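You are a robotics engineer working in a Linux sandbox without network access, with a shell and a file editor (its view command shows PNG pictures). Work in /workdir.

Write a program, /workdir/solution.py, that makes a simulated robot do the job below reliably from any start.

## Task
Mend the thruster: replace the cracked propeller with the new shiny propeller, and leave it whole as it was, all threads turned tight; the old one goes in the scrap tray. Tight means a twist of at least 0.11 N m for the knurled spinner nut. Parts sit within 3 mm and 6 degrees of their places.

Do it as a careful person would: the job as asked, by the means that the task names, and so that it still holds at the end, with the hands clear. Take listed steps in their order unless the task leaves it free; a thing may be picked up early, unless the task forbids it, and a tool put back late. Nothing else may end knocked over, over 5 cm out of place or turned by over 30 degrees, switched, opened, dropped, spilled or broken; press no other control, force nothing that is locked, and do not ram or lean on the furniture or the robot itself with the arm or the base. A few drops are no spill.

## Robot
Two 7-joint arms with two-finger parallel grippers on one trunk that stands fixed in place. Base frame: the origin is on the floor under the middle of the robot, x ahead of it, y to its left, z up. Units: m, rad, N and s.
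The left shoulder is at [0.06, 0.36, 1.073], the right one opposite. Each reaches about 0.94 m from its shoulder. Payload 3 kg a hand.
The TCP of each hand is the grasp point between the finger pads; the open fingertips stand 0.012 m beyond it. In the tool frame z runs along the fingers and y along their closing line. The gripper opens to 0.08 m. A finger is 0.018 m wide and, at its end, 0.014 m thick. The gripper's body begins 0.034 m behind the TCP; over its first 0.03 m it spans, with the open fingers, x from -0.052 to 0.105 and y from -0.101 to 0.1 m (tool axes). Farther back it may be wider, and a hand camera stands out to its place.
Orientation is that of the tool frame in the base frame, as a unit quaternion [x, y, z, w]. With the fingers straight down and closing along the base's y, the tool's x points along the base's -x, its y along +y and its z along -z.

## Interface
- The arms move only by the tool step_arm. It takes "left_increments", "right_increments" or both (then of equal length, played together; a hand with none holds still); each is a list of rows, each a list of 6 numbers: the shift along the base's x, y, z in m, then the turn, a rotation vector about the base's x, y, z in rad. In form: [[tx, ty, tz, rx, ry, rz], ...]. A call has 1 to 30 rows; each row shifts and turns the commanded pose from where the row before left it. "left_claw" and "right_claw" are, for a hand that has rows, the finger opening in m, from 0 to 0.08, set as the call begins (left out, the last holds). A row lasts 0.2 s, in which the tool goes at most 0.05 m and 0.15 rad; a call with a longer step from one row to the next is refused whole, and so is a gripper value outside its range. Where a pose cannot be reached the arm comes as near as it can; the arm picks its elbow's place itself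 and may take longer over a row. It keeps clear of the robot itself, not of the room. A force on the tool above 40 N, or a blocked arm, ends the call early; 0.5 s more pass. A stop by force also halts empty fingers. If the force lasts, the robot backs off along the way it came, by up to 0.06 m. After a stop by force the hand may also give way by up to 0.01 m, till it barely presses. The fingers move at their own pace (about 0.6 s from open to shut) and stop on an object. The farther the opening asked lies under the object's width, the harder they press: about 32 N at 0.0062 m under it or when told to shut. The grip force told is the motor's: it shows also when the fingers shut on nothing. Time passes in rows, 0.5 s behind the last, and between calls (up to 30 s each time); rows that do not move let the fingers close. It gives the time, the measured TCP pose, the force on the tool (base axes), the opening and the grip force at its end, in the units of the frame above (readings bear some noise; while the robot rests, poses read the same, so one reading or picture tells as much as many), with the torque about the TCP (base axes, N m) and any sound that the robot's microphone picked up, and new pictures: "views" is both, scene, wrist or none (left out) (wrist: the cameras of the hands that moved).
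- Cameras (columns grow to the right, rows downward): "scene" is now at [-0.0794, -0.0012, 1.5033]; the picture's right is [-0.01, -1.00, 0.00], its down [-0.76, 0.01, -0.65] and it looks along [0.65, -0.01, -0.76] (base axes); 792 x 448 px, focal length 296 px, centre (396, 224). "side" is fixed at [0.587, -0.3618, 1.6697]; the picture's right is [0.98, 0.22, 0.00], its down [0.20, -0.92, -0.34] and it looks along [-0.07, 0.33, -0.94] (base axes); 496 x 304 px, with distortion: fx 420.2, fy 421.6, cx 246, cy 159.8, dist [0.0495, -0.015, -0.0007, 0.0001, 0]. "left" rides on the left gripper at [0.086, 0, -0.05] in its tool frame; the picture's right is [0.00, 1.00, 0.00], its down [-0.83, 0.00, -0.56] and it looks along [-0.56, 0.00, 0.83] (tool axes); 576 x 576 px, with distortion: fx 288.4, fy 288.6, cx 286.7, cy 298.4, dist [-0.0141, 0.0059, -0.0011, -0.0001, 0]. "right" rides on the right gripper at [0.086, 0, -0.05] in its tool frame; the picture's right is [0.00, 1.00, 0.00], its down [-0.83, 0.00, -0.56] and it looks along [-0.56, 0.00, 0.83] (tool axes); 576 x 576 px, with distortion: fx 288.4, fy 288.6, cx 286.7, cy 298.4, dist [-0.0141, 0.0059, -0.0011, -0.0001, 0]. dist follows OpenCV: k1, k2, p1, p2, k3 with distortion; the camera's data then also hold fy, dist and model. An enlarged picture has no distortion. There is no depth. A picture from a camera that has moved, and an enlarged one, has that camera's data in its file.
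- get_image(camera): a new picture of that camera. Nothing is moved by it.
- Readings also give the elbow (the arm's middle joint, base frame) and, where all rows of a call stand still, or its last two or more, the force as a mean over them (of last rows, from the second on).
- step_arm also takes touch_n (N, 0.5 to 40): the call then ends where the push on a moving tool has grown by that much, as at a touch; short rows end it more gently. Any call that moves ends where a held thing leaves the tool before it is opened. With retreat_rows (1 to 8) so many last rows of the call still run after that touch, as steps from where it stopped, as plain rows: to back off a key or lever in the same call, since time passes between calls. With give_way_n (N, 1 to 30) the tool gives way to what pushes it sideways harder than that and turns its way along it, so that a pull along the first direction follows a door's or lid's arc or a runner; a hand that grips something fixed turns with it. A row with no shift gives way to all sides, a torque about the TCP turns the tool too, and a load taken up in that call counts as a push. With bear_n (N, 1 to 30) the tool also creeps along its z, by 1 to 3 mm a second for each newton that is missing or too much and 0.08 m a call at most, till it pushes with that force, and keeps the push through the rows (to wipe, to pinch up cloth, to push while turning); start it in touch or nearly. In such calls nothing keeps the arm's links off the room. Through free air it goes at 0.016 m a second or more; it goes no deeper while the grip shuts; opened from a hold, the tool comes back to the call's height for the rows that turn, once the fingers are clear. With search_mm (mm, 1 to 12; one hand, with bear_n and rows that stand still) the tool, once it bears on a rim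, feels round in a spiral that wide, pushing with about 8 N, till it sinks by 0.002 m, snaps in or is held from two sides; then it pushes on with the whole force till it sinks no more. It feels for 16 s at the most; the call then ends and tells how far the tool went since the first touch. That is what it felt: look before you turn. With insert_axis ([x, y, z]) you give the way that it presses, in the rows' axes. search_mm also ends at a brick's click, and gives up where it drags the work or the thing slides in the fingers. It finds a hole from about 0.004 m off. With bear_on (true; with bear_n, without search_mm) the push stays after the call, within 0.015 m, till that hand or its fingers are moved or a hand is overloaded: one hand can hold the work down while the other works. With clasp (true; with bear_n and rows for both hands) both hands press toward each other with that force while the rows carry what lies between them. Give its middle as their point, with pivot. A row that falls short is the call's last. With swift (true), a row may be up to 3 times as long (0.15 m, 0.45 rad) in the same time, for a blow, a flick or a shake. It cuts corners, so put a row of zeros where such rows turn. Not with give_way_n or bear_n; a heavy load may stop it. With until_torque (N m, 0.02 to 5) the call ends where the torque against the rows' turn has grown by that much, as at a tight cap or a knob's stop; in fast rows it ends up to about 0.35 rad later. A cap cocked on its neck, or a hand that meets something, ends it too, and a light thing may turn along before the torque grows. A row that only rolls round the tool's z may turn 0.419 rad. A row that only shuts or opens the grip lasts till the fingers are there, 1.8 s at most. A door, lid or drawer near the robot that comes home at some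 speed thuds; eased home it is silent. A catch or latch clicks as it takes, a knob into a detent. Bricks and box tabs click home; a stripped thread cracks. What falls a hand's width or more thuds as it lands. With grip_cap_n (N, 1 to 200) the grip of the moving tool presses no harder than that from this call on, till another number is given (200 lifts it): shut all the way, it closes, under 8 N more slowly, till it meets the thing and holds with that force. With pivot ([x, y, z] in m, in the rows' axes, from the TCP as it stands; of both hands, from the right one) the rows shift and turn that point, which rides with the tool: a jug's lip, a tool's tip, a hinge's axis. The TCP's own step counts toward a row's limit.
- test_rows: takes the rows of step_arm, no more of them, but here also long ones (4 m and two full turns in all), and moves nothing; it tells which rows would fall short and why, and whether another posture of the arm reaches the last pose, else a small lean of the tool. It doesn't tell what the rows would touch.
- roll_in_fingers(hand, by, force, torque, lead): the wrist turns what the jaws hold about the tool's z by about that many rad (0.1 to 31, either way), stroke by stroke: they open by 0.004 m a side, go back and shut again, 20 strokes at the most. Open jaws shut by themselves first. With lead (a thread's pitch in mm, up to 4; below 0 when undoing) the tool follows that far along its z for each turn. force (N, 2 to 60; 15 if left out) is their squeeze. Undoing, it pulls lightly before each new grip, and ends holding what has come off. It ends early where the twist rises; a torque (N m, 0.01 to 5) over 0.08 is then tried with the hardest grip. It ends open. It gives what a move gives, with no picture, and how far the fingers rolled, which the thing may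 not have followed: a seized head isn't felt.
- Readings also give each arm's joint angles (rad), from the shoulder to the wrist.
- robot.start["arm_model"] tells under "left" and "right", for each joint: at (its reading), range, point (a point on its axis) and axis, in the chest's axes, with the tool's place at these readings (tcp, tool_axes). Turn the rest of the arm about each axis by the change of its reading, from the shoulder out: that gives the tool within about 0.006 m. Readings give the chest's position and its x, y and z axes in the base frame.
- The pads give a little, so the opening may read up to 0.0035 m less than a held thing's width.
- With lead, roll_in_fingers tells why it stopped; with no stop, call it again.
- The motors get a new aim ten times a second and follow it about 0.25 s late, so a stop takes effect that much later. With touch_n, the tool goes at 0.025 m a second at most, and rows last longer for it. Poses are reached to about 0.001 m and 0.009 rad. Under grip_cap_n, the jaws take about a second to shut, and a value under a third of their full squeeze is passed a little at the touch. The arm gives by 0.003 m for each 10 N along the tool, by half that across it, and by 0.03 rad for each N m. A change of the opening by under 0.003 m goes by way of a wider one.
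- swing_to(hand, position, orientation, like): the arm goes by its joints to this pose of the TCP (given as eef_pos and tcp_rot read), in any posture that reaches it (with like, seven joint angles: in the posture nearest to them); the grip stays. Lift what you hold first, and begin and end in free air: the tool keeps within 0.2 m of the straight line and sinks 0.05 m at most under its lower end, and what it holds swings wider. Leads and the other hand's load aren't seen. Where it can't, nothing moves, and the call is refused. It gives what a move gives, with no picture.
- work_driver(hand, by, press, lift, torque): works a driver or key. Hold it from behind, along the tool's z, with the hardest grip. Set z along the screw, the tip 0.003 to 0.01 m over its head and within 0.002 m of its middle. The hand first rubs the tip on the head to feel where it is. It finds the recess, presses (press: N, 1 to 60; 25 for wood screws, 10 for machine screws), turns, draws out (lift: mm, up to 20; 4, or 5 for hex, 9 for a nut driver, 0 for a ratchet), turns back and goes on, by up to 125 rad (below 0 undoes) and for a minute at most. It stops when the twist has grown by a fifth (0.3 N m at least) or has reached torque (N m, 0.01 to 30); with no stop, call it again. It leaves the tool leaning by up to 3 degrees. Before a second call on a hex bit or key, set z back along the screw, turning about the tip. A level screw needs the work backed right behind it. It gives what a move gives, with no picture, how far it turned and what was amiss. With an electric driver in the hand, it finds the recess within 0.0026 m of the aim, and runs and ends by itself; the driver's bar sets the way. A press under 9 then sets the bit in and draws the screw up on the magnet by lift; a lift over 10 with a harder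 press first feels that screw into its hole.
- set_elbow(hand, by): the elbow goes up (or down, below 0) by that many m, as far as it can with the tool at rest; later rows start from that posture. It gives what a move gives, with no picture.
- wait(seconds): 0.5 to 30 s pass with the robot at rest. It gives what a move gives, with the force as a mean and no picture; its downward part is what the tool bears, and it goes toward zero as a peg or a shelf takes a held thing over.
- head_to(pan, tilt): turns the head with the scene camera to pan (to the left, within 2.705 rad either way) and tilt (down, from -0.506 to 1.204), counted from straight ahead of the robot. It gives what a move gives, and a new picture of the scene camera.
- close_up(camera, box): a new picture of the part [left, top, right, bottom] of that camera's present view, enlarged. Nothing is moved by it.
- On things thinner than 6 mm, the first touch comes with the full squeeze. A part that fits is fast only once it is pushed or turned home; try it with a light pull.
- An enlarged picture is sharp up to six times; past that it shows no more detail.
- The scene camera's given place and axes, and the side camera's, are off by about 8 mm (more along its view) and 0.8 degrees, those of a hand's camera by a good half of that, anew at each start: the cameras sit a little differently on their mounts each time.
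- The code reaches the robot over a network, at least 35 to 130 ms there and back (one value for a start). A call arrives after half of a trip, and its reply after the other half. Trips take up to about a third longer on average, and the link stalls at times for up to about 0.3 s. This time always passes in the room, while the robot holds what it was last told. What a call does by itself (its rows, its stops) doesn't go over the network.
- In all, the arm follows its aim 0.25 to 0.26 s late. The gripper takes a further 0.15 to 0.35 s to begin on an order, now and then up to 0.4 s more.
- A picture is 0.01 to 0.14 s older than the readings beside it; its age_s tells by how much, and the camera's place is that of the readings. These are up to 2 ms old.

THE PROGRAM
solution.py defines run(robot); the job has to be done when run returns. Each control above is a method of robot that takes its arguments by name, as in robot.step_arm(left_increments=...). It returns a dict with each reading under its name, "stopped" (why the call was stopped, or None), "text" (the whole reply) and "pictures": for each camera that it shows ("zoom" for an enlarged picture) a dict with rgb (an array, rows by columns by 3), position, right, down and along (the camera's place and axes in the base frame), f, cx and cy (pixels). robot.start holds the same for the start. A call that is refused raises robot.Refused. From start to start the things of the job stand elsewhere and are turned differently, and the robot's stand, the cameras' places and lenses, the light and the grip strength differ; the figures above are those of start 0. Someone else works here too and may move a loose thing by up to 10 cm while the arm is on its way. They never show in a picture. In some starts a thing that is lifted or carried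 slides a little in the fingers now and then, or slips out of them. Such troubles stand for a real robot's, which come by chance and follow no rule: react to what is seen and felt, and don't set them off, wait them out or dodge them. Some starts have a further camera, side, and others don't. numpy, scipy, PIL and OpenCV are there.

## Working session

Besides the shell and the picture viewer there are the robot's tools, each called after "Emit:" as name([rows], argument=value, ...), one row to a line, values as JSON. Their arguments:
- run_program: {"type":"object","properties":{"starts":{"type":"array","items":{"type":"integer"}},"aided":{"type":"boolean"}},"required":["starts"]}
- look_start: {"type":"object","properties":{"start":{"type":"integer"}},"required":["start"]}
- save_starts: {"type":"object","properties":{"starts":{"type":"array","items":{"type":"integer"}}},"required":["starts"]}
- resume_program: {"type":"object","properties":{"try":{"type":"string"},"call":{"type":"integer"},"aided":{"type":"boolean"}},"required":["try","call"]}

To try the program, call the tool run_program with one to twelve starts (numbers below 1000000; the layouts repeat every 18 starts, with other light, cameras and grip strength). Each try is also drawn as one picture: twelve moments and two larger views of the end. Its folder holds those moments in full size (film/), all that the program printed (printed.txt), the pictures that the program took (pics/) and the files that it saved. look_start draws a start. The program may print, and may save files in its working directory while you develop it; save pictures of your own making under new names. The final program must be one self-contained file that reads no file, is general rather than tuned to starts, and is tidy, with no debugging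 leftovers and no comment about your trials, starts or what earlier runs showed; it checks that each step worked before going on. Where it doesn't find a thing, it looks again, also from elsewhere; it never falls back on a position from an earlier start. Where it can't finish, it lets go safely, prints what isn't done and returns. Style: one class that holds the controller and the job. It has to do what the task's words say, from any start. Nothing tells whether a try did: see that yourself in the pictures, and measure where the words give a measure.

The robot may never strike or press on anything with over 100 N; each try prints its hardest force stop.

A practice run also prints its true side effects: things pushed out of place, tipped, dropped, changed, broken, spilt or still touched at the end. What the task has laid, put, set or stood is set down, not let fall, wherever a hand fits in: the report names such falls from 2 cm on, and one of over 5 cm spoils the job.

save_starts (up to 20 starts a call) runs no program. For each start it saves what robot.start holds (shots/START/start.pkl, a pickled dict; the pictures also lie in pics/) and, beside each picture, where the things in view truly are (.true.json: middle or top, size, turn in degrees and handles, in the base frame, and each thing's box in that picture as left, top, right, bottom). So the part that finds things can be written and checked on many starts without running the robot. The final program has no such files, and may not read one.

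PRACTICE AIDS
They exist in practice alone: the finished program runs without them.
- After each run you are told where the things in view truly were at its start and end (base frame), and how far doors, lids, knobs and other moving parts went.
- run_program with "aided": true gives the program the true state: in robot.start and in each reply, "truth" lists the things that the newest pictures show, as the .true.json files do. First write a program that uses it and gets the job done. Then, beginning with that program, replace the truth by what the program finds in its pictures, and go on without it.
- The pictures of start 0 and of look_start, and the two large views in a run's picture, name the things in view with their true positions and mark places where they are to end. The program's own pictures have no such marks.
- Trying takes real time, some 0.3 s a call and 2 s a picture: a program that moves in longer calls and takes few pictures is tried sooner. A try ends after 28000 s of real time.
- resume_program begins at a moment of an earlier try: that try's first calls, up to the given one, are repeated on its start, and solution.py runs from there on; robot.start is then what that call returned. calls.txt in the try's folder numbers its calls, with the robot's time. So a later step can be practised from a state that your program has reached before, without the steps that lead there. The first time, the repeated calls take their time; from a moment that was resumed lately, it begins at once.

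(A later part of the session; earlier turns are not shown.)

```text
truly, at the end (base frame, m): shiny propeller middle [0.687, -0.192, 0.753], turned -98.0 degrees; knurled spinner nut middle [0.672, -0.035, 0.825], turned -45.0 degrees; duct guard middle [0.672, -0.035, 0.824], turned -44.0 degrees; cracked propeller middle [0.676, -0.039, 0.801], turned -45.0 degrees; scrap tray top [0.54, 0.051, 0.744], turned -37.0 degrees; thruster leaflet middle [0.795, 0.087, 0.873], turned -45.0 degrees; scrap tray middle [0.54, 0.051, 0.752], turned -37.0 degrees
2, 0.753] in hand [ 4. -5. 12.] yaw -89.0 tilt 0 w 0.0501 g 0.0 []
grip     shiny  t  98.3 tcp [ 0.685 -0.186  0.766] at [0.686, -0.191, 0.753] in hand [ 3. -4. 12.] yaw -96.0 tilt 0 w 0.0168 g 28.1 []
lift     shiny  t  99.6 tcp [ 0.685 -0.185  0.859] at [0.685, -0.19, 0.846] in hand [ 3. -3. 13.] yaw -96.0 tilt 0 w 0.0168 g 28.0 []
carry    shiny  t 100.4 tcp [ 0.707 -0.197  0.858] at [0.707, -0.202, 0.846] in hand [ 3. -4. 12.] yaw -96.0 tilt 0 w 0.0168 g 28.0 []
lower    shiny  t 101.7 tcp [ 0.707 -0.196  0.778] at [0.707, -0.201, 0.766] in hand [ 4. -3. 12.] yaw -96.0 tilt 0 w 0.0168 g 28.0 []
touch    shiny  t 103.5 tcp [ 0.707 -0.197  0.766] at [0.707, -0.202, 0.753] in hand [ 3. -4. 12.] yaw -97.0 tilt 0 w 0.0167 g 27.9 []
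open     shiny  t 104.7 tcp [ 0.707 -0.197  0.766] at [0.707, -0.202, 0.753] in hand [ 3. -4. 12.] yaw -97.0 tilt 0 w 0.0501 g 0.1 []
up       shiny  t 106.0 tcp [ 0.707 -0.199  0.859] at [0.707, -0.202, 0.753] in hand [  2.  -2. 106.] yaw -97.0 tilt 0 w 0.0501 g 0.0 []
before   shiny  t 106.0 tcp [ 0.707 -0.199  0.859] at [0.707, -0.202, 0.753] in hand [  2.  -2. 106.] yaw -97.0 tilt 0 w 0.0501 g 0.0 []
above    shiny  t 107.7 tcp [ 0.708 -0.197  0.859] at [0.707, -0.202, 0.753] in hand [  4.  -3. 106.] yaw -97.0 tilt 0 w 0.0501 g 0.0 []
hover    shiny  t 108.7 tcp [ 0.707 -0.196  0.792] at [0.707, -0.202, 0.753] in hand [ 5. -5. 39.] yaw -97.0 tilt 0 w 0.0501 g 0.1 []
down     shiny  t 109.9 tcp [ 0.706 -0.196  0.766] at [0.707, -0.202, 0.753] in hand [ 4. -5. 13.] yaw -97.0 tilt 0 w 0.0501 g 0.0 []
grip     shiny  t 111.9 tcp [ 0.706 -0.196  0.767] at [0.706, -0.201, 0.753] in hand [ 4. -3. 14.] yaw -97.0 tilt 0 w 0.0169 g 28.4 []
lift     shiny  t 113.1 tcp [ 0.708 -0.197  0.859] at [0.708, -0.203, 0.845] in hand [ 4. -4. 14.] yaw -98.0 tilt 0 w 0.0169 g 28.1 []
carry    shiny  t 114.1 tcp [ 0.686 -0.187  0.859] at [0.686, -0.192, 0.846] in hand [ 4. -3. 13.] yaw -98.0 tilt 0 w 0.0169 g 28.0 []
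lower    shiny  t 115.3 tcp [ 0.687 -0.187  0.778] at [0.687, -0.192, 0.764] in hand [ 4. -4. 14.] yaw -98.0 tilt 0 w 0.0169 g 28.0 []
touch    shiny  t 117.1 tcp [ 0.687 -0.187  0.767] at [0.687, -0.192, 0.753] in hand [ 4. -4. 14.] yaw -98.0 tilt 0 w 0.0169 g 28.4 []
open     shiny  t 118.4 tcp [ 0.687 -0.187  0.766] at [0.687, -0.192, 0.753] in hand [ 4. -4. 13.] yaw -98.0 tilt 0 w 0.0498 g 0.2 []
up       shiny  t 119.6 tcp [ 0.685 -0.187  0.858] at [0.687, -0.192, 0.753] in hand [  3.  -5. 105.] yaw -98.0 tilt 0 w 0.0498 g 0.1 []

start 5: the program ran to its end; ended at 104 s after 90 calls; force stops 1, the hardest at 44 N; side effects: none; picture: runs/011_start5/film.png
truly, at the start (base frame, m): shiny propeller middle [0.636, -0.273, 0.753], turned -148.0 degrees; knurled spinner nut middle [0.566, -0.071, 0.825], turned -45.0 degrees; duct guard middle [0.566, -0.071, 0.823], turned -45.0 degrees; cracked propeller middle [0.57, -0.075, 0.801], turned -45.0 degrees; scrap tray top [0.415, -0.046, 0.744], turned -16.0 degrees; thruster leaflet middle [0.68, 0.063, 0.873], turned -46.0 degrees; scrap tray middle [0.415, -0.046, 0.752], turned -16.0 degrees
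truly, at the end (base frame, m): shiny propeller middle [0.636, -0.273, 0.753], turned -148.0 degrees; knurled spinner nut middle [0.566, -0.071, 0.825], turned -45.0 degrees; duct guard middle [0.59, -0.087, 0.827], turned -20.0 degrees; cracked propeller middle [0.57, -0.075, 0.801], turned -49.0 degrees; scrap tray top [0.415, -0.046, 0.744], turned -16.0 degrees; thruster leaflet middle [0.68, 0.063, 0.873], turned -46.0 degrees; scrap tray middle [0.415, -0.046, 0.752], turned -16.0 degrees
 0 w 0.0171 g 41.1 ['stops so far: 1, the hardest at 44 N']
touch    shiny  t  89.5 tcp [ 0.6   -0.233  0.767] at [0.596, -0.236, 0.753] in hand [ 5.  1. 14.] yaw -148.0 tilt 0 w 0.0171 g 41.3 ['stops so far: 1, the hardest at 44 N']
open     shiny  t  90.6 tcp [ 0.6   -0.233  0.767] at [0.596, -0.236, 0.753] in hand [ 5.  1. 14.] yaw -148.0 tilt 0 w 0.0502 g 0.0 ['stops so far: 1, the hardest at 44 N']
up       shiny  t  91.8 tcp [ 0.602 -0.233  0.86 ] at [0.596, -0.236, 0.753] in hand [  6.   2. 107.] yaw -148.0 tilt 0 w 0.0502 g 0.0 ['stops so far: 1, the hardest at 44 N']
before   shiny  t  91.8 tcp [ 0.602 -0.233  0.86 ] at [0.596, -0.236, 0.753] in hand [  6.   2. 107.] yaw -148.0 tilt 0 w 0.0502 g 0.0 ['stops so far: 1, the hardest at 44 N']
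above    shiny  t  93.3 tcp [ 0.602 -0.233  0.86 ] at [0.596, -0.236, 0.753] in hand [  7.   2. 107.] yaw -148.0 tilt 0 w 0.0502 g 0.1 ['stops so far: 1, the hardest at 44 N']
hover    shiny  t  94.2 tcp [ 0.601 -0.233  0.792] at [0.596, -0.236, 0.753] in hand [ 6.  1. 39.] yaw -148.0 tilt 0 w 0.0502 g 0.1 ['stops so far: 1, the hardest at 44 N']
down     shiny  t  95.4 tcp [ 0.601 -0.233  0.767] at [0.596, -0.236, 0.753] in hand [ 6.  1. 14.] yaw -148.0 tilt 0 w 0.0502 g 0.1 ['stops so far: 1, the hardest at 44 N']
grip     shiny  t  97.2 tcp [ 0.601 -0.233  0.767] at [0.595, -0.236, 0.753] in hand [ 6.  2. 14.] yaw -148.0 tilt 0 w 0.0173 g 41.1 ['stops so far: 1, the hardest at 44 N']
lift     shiny  t  98.3 tcp [ 0.601 -0.234  0.86 ] at [0.596, -0.237, 0.846] in hand [ 6.  1. 14.] yaw -148.0 tilt 0 w 0.0173 g 41.0 ['stops so far: 1, the hardest at 44 N']
carry    shiny  t  99.3 tcp [ 0.642 -0.27   0.86 ] at [0.637, -0.274, 0.846] in hand [ 6.  1. 14.] yaw -148.0 tilt 0 w 0.0173 g 41.0 ['stops so far: 1, the hardest at 44 N']
lower    shiny  t 100.4 tcp [ 0.642 -0.269  0.78 ] at [0.637, -0.273, 0.765] in hand [ 6.  1. 15.] yaw -148.0 tilt 0 w 0.0173 g 40.6 ['stops so far: 1, the hardest at 44 N']
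touch    shiny  t 102.2 tcp [ 0.642 -0.27   0.767] at [0.636, -0.273, 0.753] in hand [ 6.  2. 14.] yaw -148.0 tilt 0 w 0.0173 g 40.9 ['stops so far: 1, the hardest at 44 N']
open     shiny  t 103.3 tcp [ 0.642 -0.27   0.767] at [0.636, -0.273, 0.753] in hand [ 6.  2. 14.] yaw -148.0 tilt 0 w 0.0501 g 0.0 ['stops so far: 1, the hardest at 44 N']
up       shiny  t 104.5 tcp [ 0.641 -0.27   0.86 ] at [0.636, -0.273, 0.753] in hand [  6.   2. 106.] yaw -148.0 tilt 0 w 0.0501 g 0.0 ['stops so far: 1, the hardest at 44 N']

start 6: the program ran to its end; ended at 108 s after 89 calls; force stops 0; side effects: none; picture: runs/011_start6/film.png
truly, at the start (base frame, m): shiny propeller middle [0.582, -0.11, 0.753], turned -25.0 degrees; knurled spinner nut middle [0.636, 0.0, 0.825], turned -45.0 degrees; duct guard middle [0.636, 0.0, 0.823], turned -45.0 degrees; cracked propeller middle [0.641, -0.004, 0.801], turned -45.0 degrees; scrap tray top [0.485, 0.049, 0.744], turned -50.0 degrees; thruster leaflet middle [0.76, 0.12, 0.873], turned -46.0 degrees; scrap tray middle [0.485, 0.049, 0.752], turned -50.0 degrees
truly, at the end (base frame, m): shiny propeller middle [0.688, -0.175, 0.753], turned 38.0 degrees; knurled spinner nut middle [0.636, 0.0, 0.825], turned -45.0 degrees; duct guard middle [0.636, 0.0, 0.823], turned -45.0 degrees; cracked propeller middle [0.641, -0.004, 0.801], turned -45.0 degrees; scrap tray top [0.485, 0.049, 0.744], turned -50.0 degrees; thruster leaflet middle [0.76, 0.12, 0.873], turned -46.0 degrees; scrap tray middle [0.485, 0.049, 0.752], turned -50.0 degrees
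.11, 0.753] in hand [ -2.  -6. 106.] yaw -26.0 tilt 0 w 0.0498 g 0.0 []
before   shiny  t  84.9 tcp [ 0.575 -0.107  0.859] at [0.581, -0.11, 0.753] in hand [ -2.  -6. 106.] yaw -26.0 tilt 0 w 0.0498 g 0.0 []
above    shiny  t  86.5 tcp [ 0.575 -0.107  0.859] at [0.581, -0.11, 0.753] in hand [ -2.  -7. 106.] yaw -26.0 tilt 0 w 0.0498 g 0.0 []
hover    shiny  t  87.6 tcp [ 0.574 -0.107  0.791] at [0.581, -0.11, 0.753] in hand [-2. -7. 38.] yaw -26.0 tilt 0 w 0.0498 g 0.1 []
down     shiny  t  88.8 tcp [ 0.575 -0.107  0.766] at [0.581, -0.11, 0.753] in hand [-2. -6. 14.] yaw -26.0 tilt 0 w 0.0498 g 0.0 []
grip     shiny  t  90.2 tcp [ 0.575 -0.107  0.767] at [0.581, -0.109, 0.753] in hand [-3. -6. 14.] yaw -26.0 tilt 0 w 0.0165 g 35.8 []
lift     shiny  t  91.4 tcp [ 0.575 -0.108  0.859] at [0.581, -0.11, 0.845] in hand [-3. -6. 14.] yaw -26.0 tilt 0 w 0.0165 g 35.5 []
carry    shiny  t  92.7 tcp [ 0.671 -0.164  0.86 ] at [0.676, -0.166, 0.846] in hand [-2. -5. 14.] yaw -26.0 tilt 0 w 0.0165 g 36.1 []
lower    shiny  t  93.9 tcp [ 0.67  -0.163  0.78 ] at [0.676, -0.165, 0.766] in hand [-2. -6. 14.] yaw -26.0 tilt 0 w 0.0165 g 35.7 []
touch    shiny  t  95.5 tcp [ 0.671 -0.162  0.767] at [0.677, -0.164, 0.753] in hand [-3. -5. 14.] yaw -26.0 tilt 0 w 0.0165 g 36.0 []
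open     shiny  t  96.9 tcp [ 0.671 -0.162  0.766] at [0.677, -0.165, 0.753] in hand [-3. -6. 14.] yaw -26.0 tilt 0 w 0.0497 g 0.1 []
up       shiny  t  98.3 tcp [ 0.67  -0.163  0.859] at [0.677, -0.165, 0.753] in hand [ -3.  -7. 106.] yaw -26.0 tilt 0 w 0.0497 g 0.0 []
before   shiny  t  98.3 tcp [ 0.67  -0.163  0.859] at [0.677, -0.165, 0.753] in hand [ -3.  -7. 106.] yaw -26.0 tilt 0 w 0.0497 g 0.0 []
above    shiny  t  99.9 tcp [ 0.672 -0.162  0.858] at [0.677, -0.165, 0.753] in hand [ -2.  -6. 105.] yaw -26.0 tilt 0 w 0.0497 g 0.0 []
hover    shiny  t 100.9 tcp [ 0.673 -0.162  0.792] at [0.677, -0.165, 0.753] in hand [-1. -5. 39.] yaw -26.0 tilt 0 w 0.0497 g 0.0 []
down     shiny  t 102.1 tcp [ 0.672 -0.163  0.767] at [0.677, -0.165, 0.753] in hand [-2. -5. 14.] yaw -26.0 tilt 0 w 0.0497 g 0.0 []
grip     shiny  t 104.0 tcp [ 0.672 -0.163  0.767] at [0.677, -0.165, 0.753] in hand [-2. -5. 14.] yaw -27.0 tilt 0 w 0.0167 g 35.8 []
lift     shiny  t 105.2 tcp [ 0.671 -0.164  0.861] at [0.688, -0.174, 0.754] in hand [ -4. -20. 107.] yaw 38.0 tilt 4 w 0.0 g 27.7 []
LOST     shiny  t 106.8 tcp [ 0.671 -0.163  0.862] at [0.688, -0.175, 0.753] in hand [ -4. -21. 109.] yaw 38.0 tilt 0 w 0.0 g 28.1 []

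start 7: the program ran to its end; ended at 111 s after 89 calls; force stops 17, the hardest at 61 N; side effects: th duct is still touched; picture: runs/011_start7/film.png
truly, at the start (base frame, m): shiny propeller middle [0.714, -0.106, 0.753], turned 92.0 degrees; knurled spinner nut middle [0.636, 0.0, 0.825], turned -45.0 degrees; duct guard middle [0.636, 0.0, 0.823], turned -45.0 degrees; cracked propeller middle [0.641, -0.004, 0.801], turned -45.0 degrees; scrap tray top [0.5, 0.082, 0.744], turned -23.0 degrees; thruster leaflet middle [0.739, 0.138, 0.873], turned -43.0 degrees; scrap tray middle [0.5, 0.082, 0.752], turned -23.0 degrees
truly, at the end (base frame, m): shiny propeller middle [0.714, -0.106, 0.753], turned 92.0 degrees; knurled spinner nut middle [0.636, 0.0, 0.825], turned -45.0 degrees; duct guard middle [0.658, -0.021, 0.827], turned -45.0 degrees; cracked propeller middle [0.641, -0.004, 0.801], turned -46.0 degrees; scrap tray top [0.5, 0.082, 0.744], turned -23.0 degrees; thruster leaflet middle [0.739, 0.138, 0.873], turned -43.0 degrees; scrap tray middle [0.5, 0.082, 0.752], turned -23.0 degrees
8. -72. 105.] yaw 92.0 tilt 0 w 0.0647 g 2.5 ['stops so far: 11, the hardest at 61 N', 'stopped in row 4 (right hand): the force on the tool passed its limit at 52 N (the reading']
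grip     shiny  t  95.9 tcp [ 0.673 -0.033  0.866] at [0.714, -0.106, 0.753] in hand [ 31. -90. 104.] yaw 92.0 tilt 0 w 0.0254 g 35.1 ['stops so far: 11, the hardest at 61 N']
lift     shiny  t  96.8 tcp [ 0.673 -0.033  0.868] at [0.714, -0.106, 0.753] in hand [ 30. -92. 104.] yaw 92.0 tilt 0 w 0.0251 g 35.4 ['stops so far: 12, the hardest at 61 N', 'stopped in row 2 (right hand): the force on the tool passed its limit at 56 N (the reading']
LOST     shiny  t  98.4 tcp [ 0.673 -0.033  0.868] at [0.714, -0.106, 0.753] in hand [ 30. -92. 105.] yaw 92.0 tilt 0 w 0.0251 g 34.9 ['stops so far: 12, the hardest at 61 N']
before   shiny  t 100.1 tcp [ 0.673 -0.032  0.868] at [0.714, -0.106, 0.753] in hand [ 30. -92. 105.] yaw 92.0 tilt 0 w 0.0251 g 34.7 ['stops so far: 12, the hardest at 61 N']
above    shiny  t 102.8 tcp [ 0.678 -0.042  0.867] at [0.714, -0.106, 0.753] in hand [ 22. -74. 111.] yaw 92.0 tilt 0 w 0.0513 g 3.8 ['stops so far: 13, the hardest at 61 N', 'stopped in row 3 (right hand): the force on the tool passed its limit at 44 N (the reading']
hover    shiny  t 103.8 tcp [ 0.681 -0.043  0.866] at [0.714, -0.106, 0.753] in hand [ 24. -73. 109.] yaw 92.0 tilt 0 w 0.0577 g 4.5 ['stops so far: 14, the hardest at 61 N', 'stopped in row 2 (right hand): the force on the tool passed its limit at 44 N (the reading']
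down     shiny  t 105.2 tcp [ 0.686 -0.048  0.864] at [0.714, -0.106, 0.753] in hand [ 26. -70. 104.] yaw 92.0 tilt 0 w 0.0785 g 0.1 ['stops so far: 15, the hardest at 61 N', 'stopped in row 4 (right hand): the force on the tool passed its limit at 50 N (the reading']
grip     shiny  t 106.1 tcp [ 0.671 -0.032  0.867] at [0.714, -0.106, 0.753] in hand [ 29. -92. 105.] yaw 92.0 tilt 0 w 0.0254 g 34.8 ['stops so far: 16, the hardest at 61 N', 'stopped in row 1 (right hand): the force on the tool passed its limit at 40 N (the reading']
lift     shiny  t 108.0 tcp [ 0.67  -0.035  0.87 ] at [0.714, -0.106, 0.753] in hand [ 26. -89. 110.] yaw 92.0 tilt 0 w 0.0268 g 1.8 ['stops so far: 17, the hardest at 61 N', 'stopped in row 2 (right hand): the force on the tool passed its limit at 59 N (the reading']
LOST     shiny  t 109.6 tcp [ 0.669 -0.036  0.87 ] at [0.714, -0.106, 0.753] in hand [ 24. -89. 110.] yaw 92.0 tilt 0 w 0.0264 g 1.2 ['stops so far: 17, the hardest at 61 N']

start 8: the program ran to its end; ended at 86 s after 78 calls; force stops 0; side effects: none; picture: runs/011_start8/film.png
truly, at the start (base frame, m): shiny propeller middle [0.742, -0.184, 0.753], turned 114.0 degrees; knurled spinner nut middle [0.601, -0.035, 0.825], turned -45.0 degrees; duct guard middle [0.601, -0.035, 0.823], turned -45.0 degrees; cracked propeller middle [0.605, -0.039, 0.801], turned -45.0 degrees; scrap tray top [0.464, 0.023, 0.744], turned -51.0 degrees; thruster leaflet middle [0.726, 0.078, 0.873], turned -46.0 degrees; scrap tray middle [0.464, 0.023, 0.752], turned -51.0 degrees
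truly, at the end (base frame, m): shiny propeller middle [0.718, -0.162, 0.753], turned 94.0 degrees; knurled spinner nut middle [0.601, -0.035, 0.825], turned -45.0 degrees; duct guard middle [0.782, -0.221, 0.782], turned -26.0 degrees; cracked propeller middle [0.605, -0.039, 0.801], turned -44.0 degrees; scrap tray top [0.464, 0.023, 0.744], turned -51.0 degrees; thruster leaflet middle [0.726, 0.078, 0.873], turned -46.0 degrees; scrap tray middle [0.464, 0.023, 0.752], turned -51.0 degrees
.718, -0.162, 0.753] in hand [-4.  4. 37.] yaw 94.0 tilt 0 w 0.0503 g 0.0 []
down     shiny  t  61.3 tcp [ 0.722 -0.167  0.785] at [0.718, -0.162, 0.753] in hand [ 0.  9. 32.] yaw 94.0 tilt 0 w 0.0503 g 0.1 []
grip     shiny  t  62.9 tcp [ 0.722 -0.167  0.785] at [0.718, -0.162, 0.753] in hand [ 0.  9. 31.] yaw 94.0 tilt 0 w 0.0 g 25.5 []
lift     shiny  t  64.0 tcp [ 0.717 -0.168  0.861] at [0.718, -0.162, 0.753] in hand [ -6.   4. 108.] yaw 94.0 tilt 0 w 0.0 g 25.9 []
LOST     shiny  t  65.5 tcp [ 0.717 -0.168  0.861] at [0.718, -0.162, 0.753] in hand [ -6.   4. 108.] yaw 94.0 tilt 0 w 0.0 g 25.5 []
before   shiny  t  66.8 tcp [ 0.717 -0.168  0.861] at [0.718, -0.162, 0.753] in hand [ -6.   4. 108.] yaw 94.0 tilt 0 w 0.0 g 25.7 []
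above    shiny  t  68.9 tcp [ 0.717 -0.168  0.861] at [0.718, -0.162, 0.753] in hand [ -6.   4. 108.] yaw 94.0 tilt 0 w 0.0498 g 0.1 []
hover    shiny  t  69.9 tcp [ 0.718 -0.167  0.792] at [0.718, -0.162, 0.753] in hand [-4.  3. 39.] yaw 94.0 tilt 0 w 0.0498 g 0.0 []
down     shiny  t  71.0 tcp [ 0.723 -0.167  0.785] at [0.718, -0.162, 0.753] in hand [ 1.  9. 32.] yaw 94.0 tilt 0 w 0.0498 g 0.0 []
grip     shiny  t  72.4 tcp [ 0.723 -0.167  0.785] at [0.718, -0.162, 0.753] in hand [ 1.  9. 31.] yaw 94.0 tilt 0 w 0.0001 g 25.9 []
lift     shiny  t  73.5 tcp [ 0.718 -0.167  0.859] at [0.718, -0.162, 0.753] in hand [ -5.   4. 106.] yaw 94.0 tilt 0 w 0.0001 g 25.9 []
LOST     shiny  t  75.1 tcp [ 0.718 -0.167  0.86 ] at [0.718, -0.162, 0.753] in hand [ -5.   4. 107.] yaw 94.0 tilt 0 w 0.0001 g 25.3 []
before   shiny  t  76.4 tcp [ 0.718 -0.167  0.86 ] at [0.718, -0.162, 0.753] in hand [ -5.   4. 107.] yaw 94.0 tilt 0 w 0.0001 g 25.4 []
above    shiny  t  78.5 tcp [ 0.718 -0.167  0.86 ] at [0.718, -0.162, 0.753] in hand [ -5.   4. 107.] yaw 94.0 tilt 0 w 0.0496 g 0.1 []
hover    shiny  t  79.5 tcp [ 0.717 -0.167  0.792] at [0.718, -0.162, 0.753] in hand [-4.  3. 39.] yaw 94.0 tilt 0 w 0.0496 g 0.0 []
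down     shiny  t  80.6 tcp [ 0.722 -0.167  0.785] at [0.718, -0.162, 0.753] in hand [ 0.  9. 32.] yaw 94.0 tilt 0 w 0.0496 g 0.0 []
grip     shiny  t  82.0 tcp [ 0.723 -0.167  0.785] at [0.718, -0.162, 0.753] in hand [ 0.  9. 31.] yaw 94.0 tilt 0 w 0.0001 g 25.7 []
lift     shiny  t  83.1 tcp [ 0.717 -0.166  0.86 ] at [0.718, -0.162, 0.753] in hand [ -4.   3. 106.] yaw 94.0 tilt 0 w 0.0001 g 25.8 []
LOST     shiny  t  84.6 tcp [ 0.717 -0.166  0.86 ] at [0.718, -0.162, 0.753] in hand [ -4.   3. 107.] yaw 94.0 tilt 0 w 0.0001 g 25.9 []

start 9: the program ran to its end; ended at 109 s after 92 calls; force stops 20, the hardest at 62 N; side effects: th duct is still touched; picture: runs/011_start9/film.png
truly, at the start (base frame, m): shiny propeller middle [0.705, 0.436, 0.753], turned -95.0 degrees; knurled spinner nut middle [0.55, 0.45, 0.825], turned 0.0 degrees; duct guard middle [0.55, 0.45, 0.823], turned 0.0 degrees; cracked propeller middle [0.556, 0.45, 0.801], turned 0.0 degrees; scrap tray top [0.395, 0.379, 0.744], turned 17.0 degrees; thruster leaflet middle [0.523, 0.62, 0.873], turned 2.0 degrees; scrap tray middle [0.395, 0.379, 0.752], turned 17.0 degrees
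truly, at the end (base frame, m): shiny propeller middle [0.705, 0.436, 0.753], turned -95.0 degrees; knurled spinner nut middle [0.55, 0.45, 0.825], turned 0.0 degrees; duct guard middle [0.58, 0.45, 0.827], turned 0.0 degrees; cracked propeller middle [0.556, 0.451, 0.801], turned 5.0 degrees; scrap tray top [0.395, 0.379, 0.744], turned 17.0 degrees; thruster leaflet middle [0.523, 0.62, 0.873], turned 2.0 degrees; scrap tray middle [0.395, 0.379, 0.752], turned 17.0 degrees
, 'stopped in row 3 (left hand): the force on the tool passed its limit at 54 N (the readings']
grip     shiny  t  95.4 tcp [0.605 0.45  0.864] at [0.705, 0.436, 0.753] in hand [  15. -114.   96.] yaw -95.0 tilt 0 w 0.0462 g 0.1 ['stops so far: 14, the hardest at 62 N', 'stopped in row 1 (left hand): the force on the tool passed its limit at 55 N (the readings']
lift     shiny  t  96.5 tcp [0.608 0.45  0.863] at [0.705, 0.436, 0.753] in hand [  15. -113.   94.] yaw -95.0 tilt 0 w 0.0486 g 1.3 ['stops so far: 15, the hardest at 62 N', 'stopped in row 2 (left hand): the force on the tool passed its limit at 41 N (the readings']
LOST     shiny  t  98.0 tcp [0.61  0.45  0.863] at [0.705, 0.436, 0.753] in hand [  16. -110.   95.] yaw -95.0 tilt 0 w 0.0524 g 2.9 ['stops so far: 15, the hardest at 62 N']
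before   shiny  t  99.4 tcp [0.61  0.45  0.863] at [0.705, 0.436, 0.753] in hand [  16. -110.   95.] yaw -95.0 tilt 0 w 0.0523 g 2.8 ['stops so far: 15, the hardest at 62 N']
above    shiny  t 102.0 tcp [0.609 0.45  0.866] at [0.705, 0.436, 0.753] in hand [  15. -102.  108.] yaw -95.0 tilt 0 w 0.052 g 4.6 ['stops so far: 16, the hardest at 62 N', 'stopped in row 2 (left hand): the force on the tool passed its limit at 43 N (the readings']
hover    shiny  t 103.0 tcp [0.612 0.451 0.865] at [0.705, 0.436, 0.753] in hand [  15. -100.  106.] yaw -95.0 tilt 0 w 0.0596 g 2.2 ['stops so far: 17, the hardest at 62 N', 'stopped in row 2 (left hand): the force on the tool passed its limit at 44 N (the readings']
down     shiny  t 104.2 tcp [0.616 0.451 0.866] at [0.705, 0.436, 0.753] in hand [ 16. -98. 105.] yaw -95.0 tilt 0 w 0.0655 g 3.0 ['stops so far: 18, the hardest at 62 N', 'stopped in row 3 (left hand): the force on the tool passed its limit at 60 N (the readings']
grip     shiny  t 105.2 tcp [0.604 0.451 0.867] at [0.705, 0.436, 0.753] in hand [  17. -113.  101.] yaw -95.0 tilt 0 w 0.0417 g 3.1 ['stops so far: 19, the hardest at 62 N', 'stopped in row 1 (left hand): the force on the tool passed its limit at 55 N (the readings']
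lift     shiny  t 106.5 tcp [0.611 0.451 0.865] at [0.705, 0.436, 0.753] in hand [  17. -109.   98.] yaw -95.0 tilt 0 w 0.0526 g 1.6 ['stops so far: 20, the hardest at 62 N', 'stopped in row 2 (left hand): the force on the tool passed its limit at 58 N (the readings']
LOST     shiny  t 108.0 tcp [0.61  0.451 0.864] at [0.705, 0.436, 0.753] in hand [  16. -108.   97.] yaw -95.0 tilt 0 w 0.0526 g 0.5 ['stops so far: 20, the hardest at 62 N']

start 10: the program ran to its end; ended at 100 s after 87 calls; force stops 13, the hardest at 60 N; side effects: none; picture: runs/011_start10/film.png
truly, at the start (base frame, m): shiny propeller middle [0.79, -0.147, 0.753], turned 0.0 degrees; knurled spinner nut middle [0.636, 0.0, 0.825], turned -45.0 degrees; duct guard middle [0.636, 0.0, 0.823], turned -45.0 degrees; cracked propeller middle [0.641, -0.004, 0.801], turned -45.0 degrees; scrap tray top [0.487, 0.065, 0.744], turned -55.0 degrees; thruster leaflet middle [0.768, 0.114, 0.873], turned -45.0 degrees; scrap tray middle [0.487, 0.065, 0.752], turned -55.0 degrees
truly, at the end (base frame, m): shiny propeller middle [0.789, -0.147, 0.753], turned 23.0 degrees; knurled spinner nut middle [0.636, 0.0, 0.825], turned -45.0 degrees; duct guard middle [0.654, -0.023, 0.827], turned -63.0 degrees; cracked propeller middle [0.641, -0.004, 0.801], turned -49.0 degrees; scrap tray top [0.487, 0.065, 0.744], turned -55.0 degrees; thruster leaflet middle [0.768, 0.114, 0.873], turned -45.0 degrees; scrap tray middle [0.487, 0.065, 0.752], turned -55.0 degrees
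014  0.866] at [0.782, -0.134, 0.753] in hand [  23. -162.   96.] yaw 23.0 tilt 0 w 0.0245 g 39.6 ['stops so far: 12, the hardest at 55 N']
lift     shiny  t  83.1 tcp [ 0.686 -0.014  0.867] at [0.782, -0.134, 0.753] in hand [  23. -163.   96.] yaw 23.0 tilt 0 w 0.0243 g 40.5 ['stops so far: 13, the hardest at 60 N', 'stopped in row 2 (right hand): the force on the tool passed its limit at 60 N (the reading']
LOST     shiny  t  84.6 tcp [ 0.687 -0.014  0.867] at [0.782, -0.134, 0.753] in hand [  24. -164.   96.] yaw 23.0 tilt 0 w 0.0243 g 40.3 ['stops so far: 13, the hardest at 60 N']
before   shiny  t  86.0 tcp [ 0.686 -0.014  0.867] at [0.782, -0.134, 0.753] in hand [  24. -164.   96.] yaw 23.0 tilt 0 w 0.0243 g 39.5 ['stops so far: 13, the hardest at 60 N']
above    shiny  t  88.6 tcp [ 0.776 -0.138  0.859] at [0.782, -0.134, 0.753] in hand [ -7.  -1. 106.] yaw 23.0 tilt 0 w 0.0502 g 0.1 ['stops so far: 13, the hardest at 60 N']
hover    shiny  t  89.6 tcp [ 0.776 -0.139  0.79 ] at [0.782, -0.134, 0.753] in hand [-8.  0. 37.] yaw 23.0 tilt 0 w 0.0502 g 0.1 ['stops so far: 13, the hardest at 60 N']
down     shiny  t  90.8 tcp [ 0.776 -0.137  0.765] at [0.782, -0.134, 0.753] in hand [-6. -2. 12.] yaw 23.0 tilt 0 w 0.0502 g 0.0 ['stops so far: 13, the hardest at 60 N']
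grip     shiny  t  92.4 tcp [ 0.776 -0.137  0.765] at [0.78, -0.136, 0.753] in hand [-4. -2. 12.] yaw 23.0 tilt 1 w 0.0172 g 39.4 ['stops so far: 13, the hardest at 60 N']
lift     shiny  t  93.6 tcp [ 0.776 -0.135  0.858] at [0.78, -0.134, 0.847] in hand [-3. -2. 11.] yaw 23.0 tilt 1 w 0.0172 g 40.1 ['stops so far: 13, the hardest at 60 N']
carry    shiny  t  94.3 tcp [ 0.784 -0.147  0.858] at [0.788, -0.146, 0.847] in hand [-3. -2. 11.] yaw 23.0 tilt 2 w 0.0172 g 39.8 ['stops so far: 13, the hardest at 60 N']
lower    shiny  t  95.7 tcp [ 0.784 -0.148  0.775] at [0.788, -0.147, 0.764] in hand [-3. -2. 11.] yaw 23.0 tilt 2 w 0.0172 g 40.5 ['stops so far: 13, the hardest at 60 N']
touch    shiny  t  97.5 tcp [ 0.785 -0.148  0.765] at [0.789, -0.147, 0.753] in hand [-3. -2. 12.] yaw 23.0 tilt 1 w 0.0172 g 39.6 ['stops so far: 13, the hardest at 60 N']
open     shiny  t  98.6 tcp [ 0.785 -0.148  0.765] at [0.789, -0.147, 0.753] in hand [-3. -2. 12.] yaw 23.0 tilt 0 w 0.0504 g 0.1 ['stops so far: 13, the hardest at 60 N']
up       shiny  t  99.8 tcp [ 0.784 -0.147  0.86 ] at [0.789, -0.147, 0.753] in hand [ -4.  -4. 107.] yaw 23.0 tilt 0 w 0.0504 g 0.1 ['stops so far: 13, the hardest at 60 N']

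start 11: the program ran to its end; ended at 108 s after 90 calls; force stops 0; side effects: none; picture: runs/011_start11/film.png
truly, at the start (base frame, m): shiny propeller middle [0.557, -0.105, 0.753], turned 168.0 degrees; knurled spinner nut middle [0.636, 0.0, 0.825], turned -45.0 degrees; duct guard middle [0.636, 0.0, 0.823], turned -45.0 degrees; cracked propeller middle [0.641, -0.004, 0.801], turned -45.0 degrees; scrap tray top [0.477, 0.02, 0.744], turned -38.0 degrees; thruster leaflet middle [0.761, 0.121, 0.873], turned -45.0 degrees; scrap tray middle [0.477, 0.02, 0.752], turned -38.0 degrees
truly, at the end (base frame, m): shiny propeller middle [0.557, -0.108, 0.753], turned -172.0 degrees; knurled spinner nut middle [0.636, 0.0, 0.825], turned -45.0 degrees; duct guard middle [0.636, 0.0, 0.823], turned -48.0 degrees; cracked propeller middle [0.641, -0.004, 0.801], turned -45.0 degrees; scrap tray top [0.477, 0.02, 0.744], turned -38.0 degrees; scrap tray middle [0.477, 0.02, 0.752], turned -38.0 degrees; thruster leaflet middle [0.761, 0.121, 0.873], turned -45.0 degrees
aw 165.0 tilt 0 w 0.0501 g 0.0 []
above    shiny  t  86.7 tcp [ 0.565 -0.105  0.861] at [0.558, -0.104, 0.753] in hand [  4.   6. 108.] yaw 165.0 tilt 0 w 0.0501 g 0.1 []
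hover    shiny  t  87.6 tcp [ 0.564 -0.103  0.792] at [0.558, -0.104, 0.753] in hand [ 5.  4. 39.] yaw 165.0 tilt 0 w 0.0501 g 0.1 []
down     shiny  t  88.8 tcp [ 0.564 -0.105  0.767] at [0.558, -0.104, 0.753] in hand [ 4.  5. 14.] yaw 165.0 tilt 0 w 0.0501 g 0.1 []
grip     shiny  t  90.0 tcp [ 0.564 -0.105  0.767] at [0.558, -0.104, 0.753] in hand [ 4.  5. 14.] yaw 165.0 tilt 0 w 0.0171 g 32.5 []
lift     shiny  t  91.1 tcp [ 0.564 -0.104  0.859] at [0.558, -0.103, 0.845] in hand [ 4.  5. 14.] yaw 165.0 tilt 0 w 0.0171 g 33.4 []
carry    shiny  t  92.5 tcp [ 0.67  -0.162  0.861] at [0.611, -0.126, 0.753] in hand [ 16.  67. 108.] yaw -172.0 tilt 0 w 0.0002 g 25.9 ['heard: thud']
LOST     shiny  t  94.1 tcp [ 0.67  -0.162  0.861] at [0.611, -0.126, 0.753] in hand [ 16.  68. 108.] yaw -172.0 tilt 0 w 0.0002 g 25.6 []
before   shiny  t  95.4 tcp [ 0.67  -0.162  0.861] at [0.611, -0.126, 0.753] in hand [ 16.  68. 108.] yaw -172.0 tilt 0 w 0.0002 g 26.0 []
above    shiny  t  97.6 tcp [ 0.616 -0.125  0.859] at [0.611, -0.126, 0.753] in hand [  4.   3. 106.] yaw -172.0 tilt 0 w 0.0503 g 0.1 []
hover    shiny  t  98.5 tcp [ 0.617 -0.125  0.791] at [0.611, -0.126, 0.753] in hand [ 5.  3. 38.] yaw -172.0 tilt 0 w 0.0503 g 0.1 []
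down     shiny  t  99.7 tcp [ 0.617 -0.125  0.767] at [0.611, -0.126, 0.753] in hand [ 4.  3. 14.] yaw -172.0 tilt 0 w 0.0503 g 0.1 []
grip     shiny  t 100.9 tcp [ 0.617 -0.125  0.767] at [0.611, -0.126, 0.753] in hand [ 5.  3. 14.] yaw -172.0 tilt 0 w 0.0167 g 32.7 []
lift     shiny  t 102.1 tcp [ 0.618 -0.126  0.861] at [0.612, -0.127, 0.847] in hand [ 5.  4. 14.] yaw -172.0 tilt 0 w 0.0167 g 32.9 []
carry    shiny  t 103.0 tcp [ 0.562 -0.108  0.862] at [0.556, -0.109, 0.848] in hand [ 5.  4. 14.] yaw -172.0 tilt 0 w 0.0167 g 32.7 []
lower    shiny  t 104.2 tcp [ 0.563 -0.106  0.782] at [0.557, -0.108, 0.767] in hand [ 5.  3. 14.] yaw -172.0 tilt 0 w 0.0167 g 33.4 []
touch    shiny  t 105.9 tcp [ 0.563 -0.107  0.767] at [0.557, -0.108, 0.753] in hand [ 5.  3. 14.] yaw -172.0 tilt 0 w 0.0167 g 33.2 []
open     shiny  t 107.1 tcp [ 0.563 -0.107  0.767] at [0.557, -0.108, 0.753] in hand [ 5.  3. 14.] yaw -172.0 tilt 0 w 0.0496 g 0.0 []
up       shiny  t 108.2 tcp [ 0.563 -0.106  0.858] at [0.557, -0.108, 0.753] in hand [  6.   3. 105.] yaw -172.0 tilt 0 w 0.0496 g 0.0 []

start 12: the program ran to its end; ended at 114 s after 89 calls; force stops 0; side effects: none; picture: runs/011_start12/film.png
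truly, at the start (base frame, m): shiny propeller middle [0.631, -0.134, 0.753], turned -126.0 degrees; knurled spinner nut middle [0.636, 0.0, 0.825], turned -45.0 degrees; duct guard middle [0.636, 0.0, 0.823], turned -45.0 degrees; cracked propeller middle [0.641, -0.004, 0.801], turned -45.0 degrees; scrap tray top [0.465, 0.065, 0.744], turned -30.0 degrees; thruster leaflet middle [0.776, 0.1, 0.873], turned -47.0 degrees; scrap tray middle [0.465, 0.065, 0.752], turned -30.0 degrees
truly, at the end (base frame, m): shiny propeller middle [0.631, -0.133, 0.753], turned -142.0 degrees; knurled spinner nut middle [0.636, 0.0, 0.825], turned -45.0 degrees; duct guard middle [0.636, 0.0, 0.823], turned -45.0 degrees; cracked propeller middle [0.641, -0.004, 0.801], turned -45.0 degrees; scrap tray top [0.465, 0.065, 0.744], turned -30.0 degrees; thruster leaflet middle [0.776, 0.1, 0.873], turned -47.0 degrees; scrap tray middle [0.465, 0.065, 0.752], turned -30.0 degrees
nd [  4.  -0. 107.] yaw -126.0 tilt 0 w 0.0499 g 0.0 []
before   shiny  t  90.4 tcp [ 0.634 -0.131  0.86 ] at [0.631, -0.134, 0.753] in hand [  4.  -0. 107.] yaw -126.0 tilt 0 w 0.0499 g 0.0 []
above    shiny  t  92.0 tcp [ 0.634 -0.131  0.86 ] at [0.631, -0.134, 0.753] in hand [  5.  -0. 107.] yaw -126.0 tilt 0 w 0.0499 g 0.0 []
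hover    shiny  t  93.0 tcp [ 0.634 -0.128  0.792] at [0.631, -0.134, 0.753] in hand [ 6. -2. 39.] yaw -126.0 tilt 0 w 0.0499 g 0.1 []
down     shiny  t  94.3 tcp [ 0.635 -0.13   0.767] at [0.631, -0.134, 0.753] in hand [ 6. -0. 14.] yaw -126.0 tilt 0 w 0.0499 g 0.1 []
grip     shiny  t  95.7 tcp [ 0.635 -0.13   0.767] at [0.631, -0.135, 0.753] in hand [ 6. -1. 14.] yaw -127.0 tilt 1 w 0.017 g 40.2 []
lift     shiny  t  96.9 tcp [ 0.635 -0.13   0.861] at [0.643, -0.145, 0.753] in hand [  5. -16. 108.] yaw -143.0 tilt 0 w 0.0 g 30.8 []
LOST     shiny  t  98.5 tcp [ 0.635 -0.13   0.861] at [0.643, -0.145, 0.753] in hand [  5. -16. 108.] yaw -143.0 tilt 0 w 0.0 g 31.1 []
before   shiny  t 100.0 tcp [ 0.635 -0.13   0.861] at [0.643, -0.145, 0.753] in hand [  5. -16. 108.] yaw -143.0 tilt 0 w 0.0 g 31.1 []
above    shiny  t 102.0 tcp [ 0.648 -0.142  0.86 ] at [0.643, -0.145, 0.753] in hand [  6.   1. 107.] yaw -143.0 tilt 0 w 0.05 g 0.0 []
hover    shiny  t 103.1 tcp [ 0.649 -0.142  0.793] at [0.643, -0.145, 0.753] in hand [ 6.  2. 40.] yaw -143.0 tilt 0 w 0.05 g 0.0 []
down     shiny  t 104.3 tcp [ 0.648 -0.142  0.768] at [0.643, -0.145, 0.753] in hand [ 5.  1. 15.] yaw -143.0 tilt 0 w 0.05 g 0.1 []
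grip     shiny  t 105.8 tcp [ 0.648 -0.142  0.768] at [0.644, -0.145, 0.753] in hand [ 4.  1. 15.] yaw -143.0 tilt 0 w 0.0169 g 39.5 []
lift     shiny  t 107.0 tcp [ 0.648 -0.143  0.862] at [0.644, -0.146, 0.847] in hand [ 5.  0. 15.] yaw -143.0 tilt 0 w 0.0169 g 40.0 []
carry    shiny  t 107.7 tcp [ 0.636 -0.13   0.861] at [0.631, -0.133, 0.846] in hand [ 5.  1. 15.] yaw -143.0 tilt 0 w 0.0169 g 39.6 []
lower    shiny  t 109.3 tcp [ 0.635 -0.13   0.779] at [0.631, -0.133, 0.764] in hand [ 5.  1. 15.] yaw -143.0 tilt 0 w 0.0169 g 39.8 []
touch    shiny  t 111.0 tcp [ 0.635 -0.13   0.768] at [0.631, -0.133, 0.753] in hand [ 5.  1. 15.] yaw -142.0 tilt 0 w 0.0167 g 40.3 []
open     shiny  t 112.2 tcp [ 0.635 -0.13   0.768] at [0.631, -0.133, 0.753] in hand [ 5.  1. 15.] yaw -142.0 tilt 0 w 0.0497 g 0.1 []
up       shiny  t 113.6 tcp [ 0.635 -0.129  0.859] at [0.631, -0.133, 0.753] in hand [  6.  -0. 106.] yaw -142.0 tilt 0 w 0.0497 g 0.1 []
```

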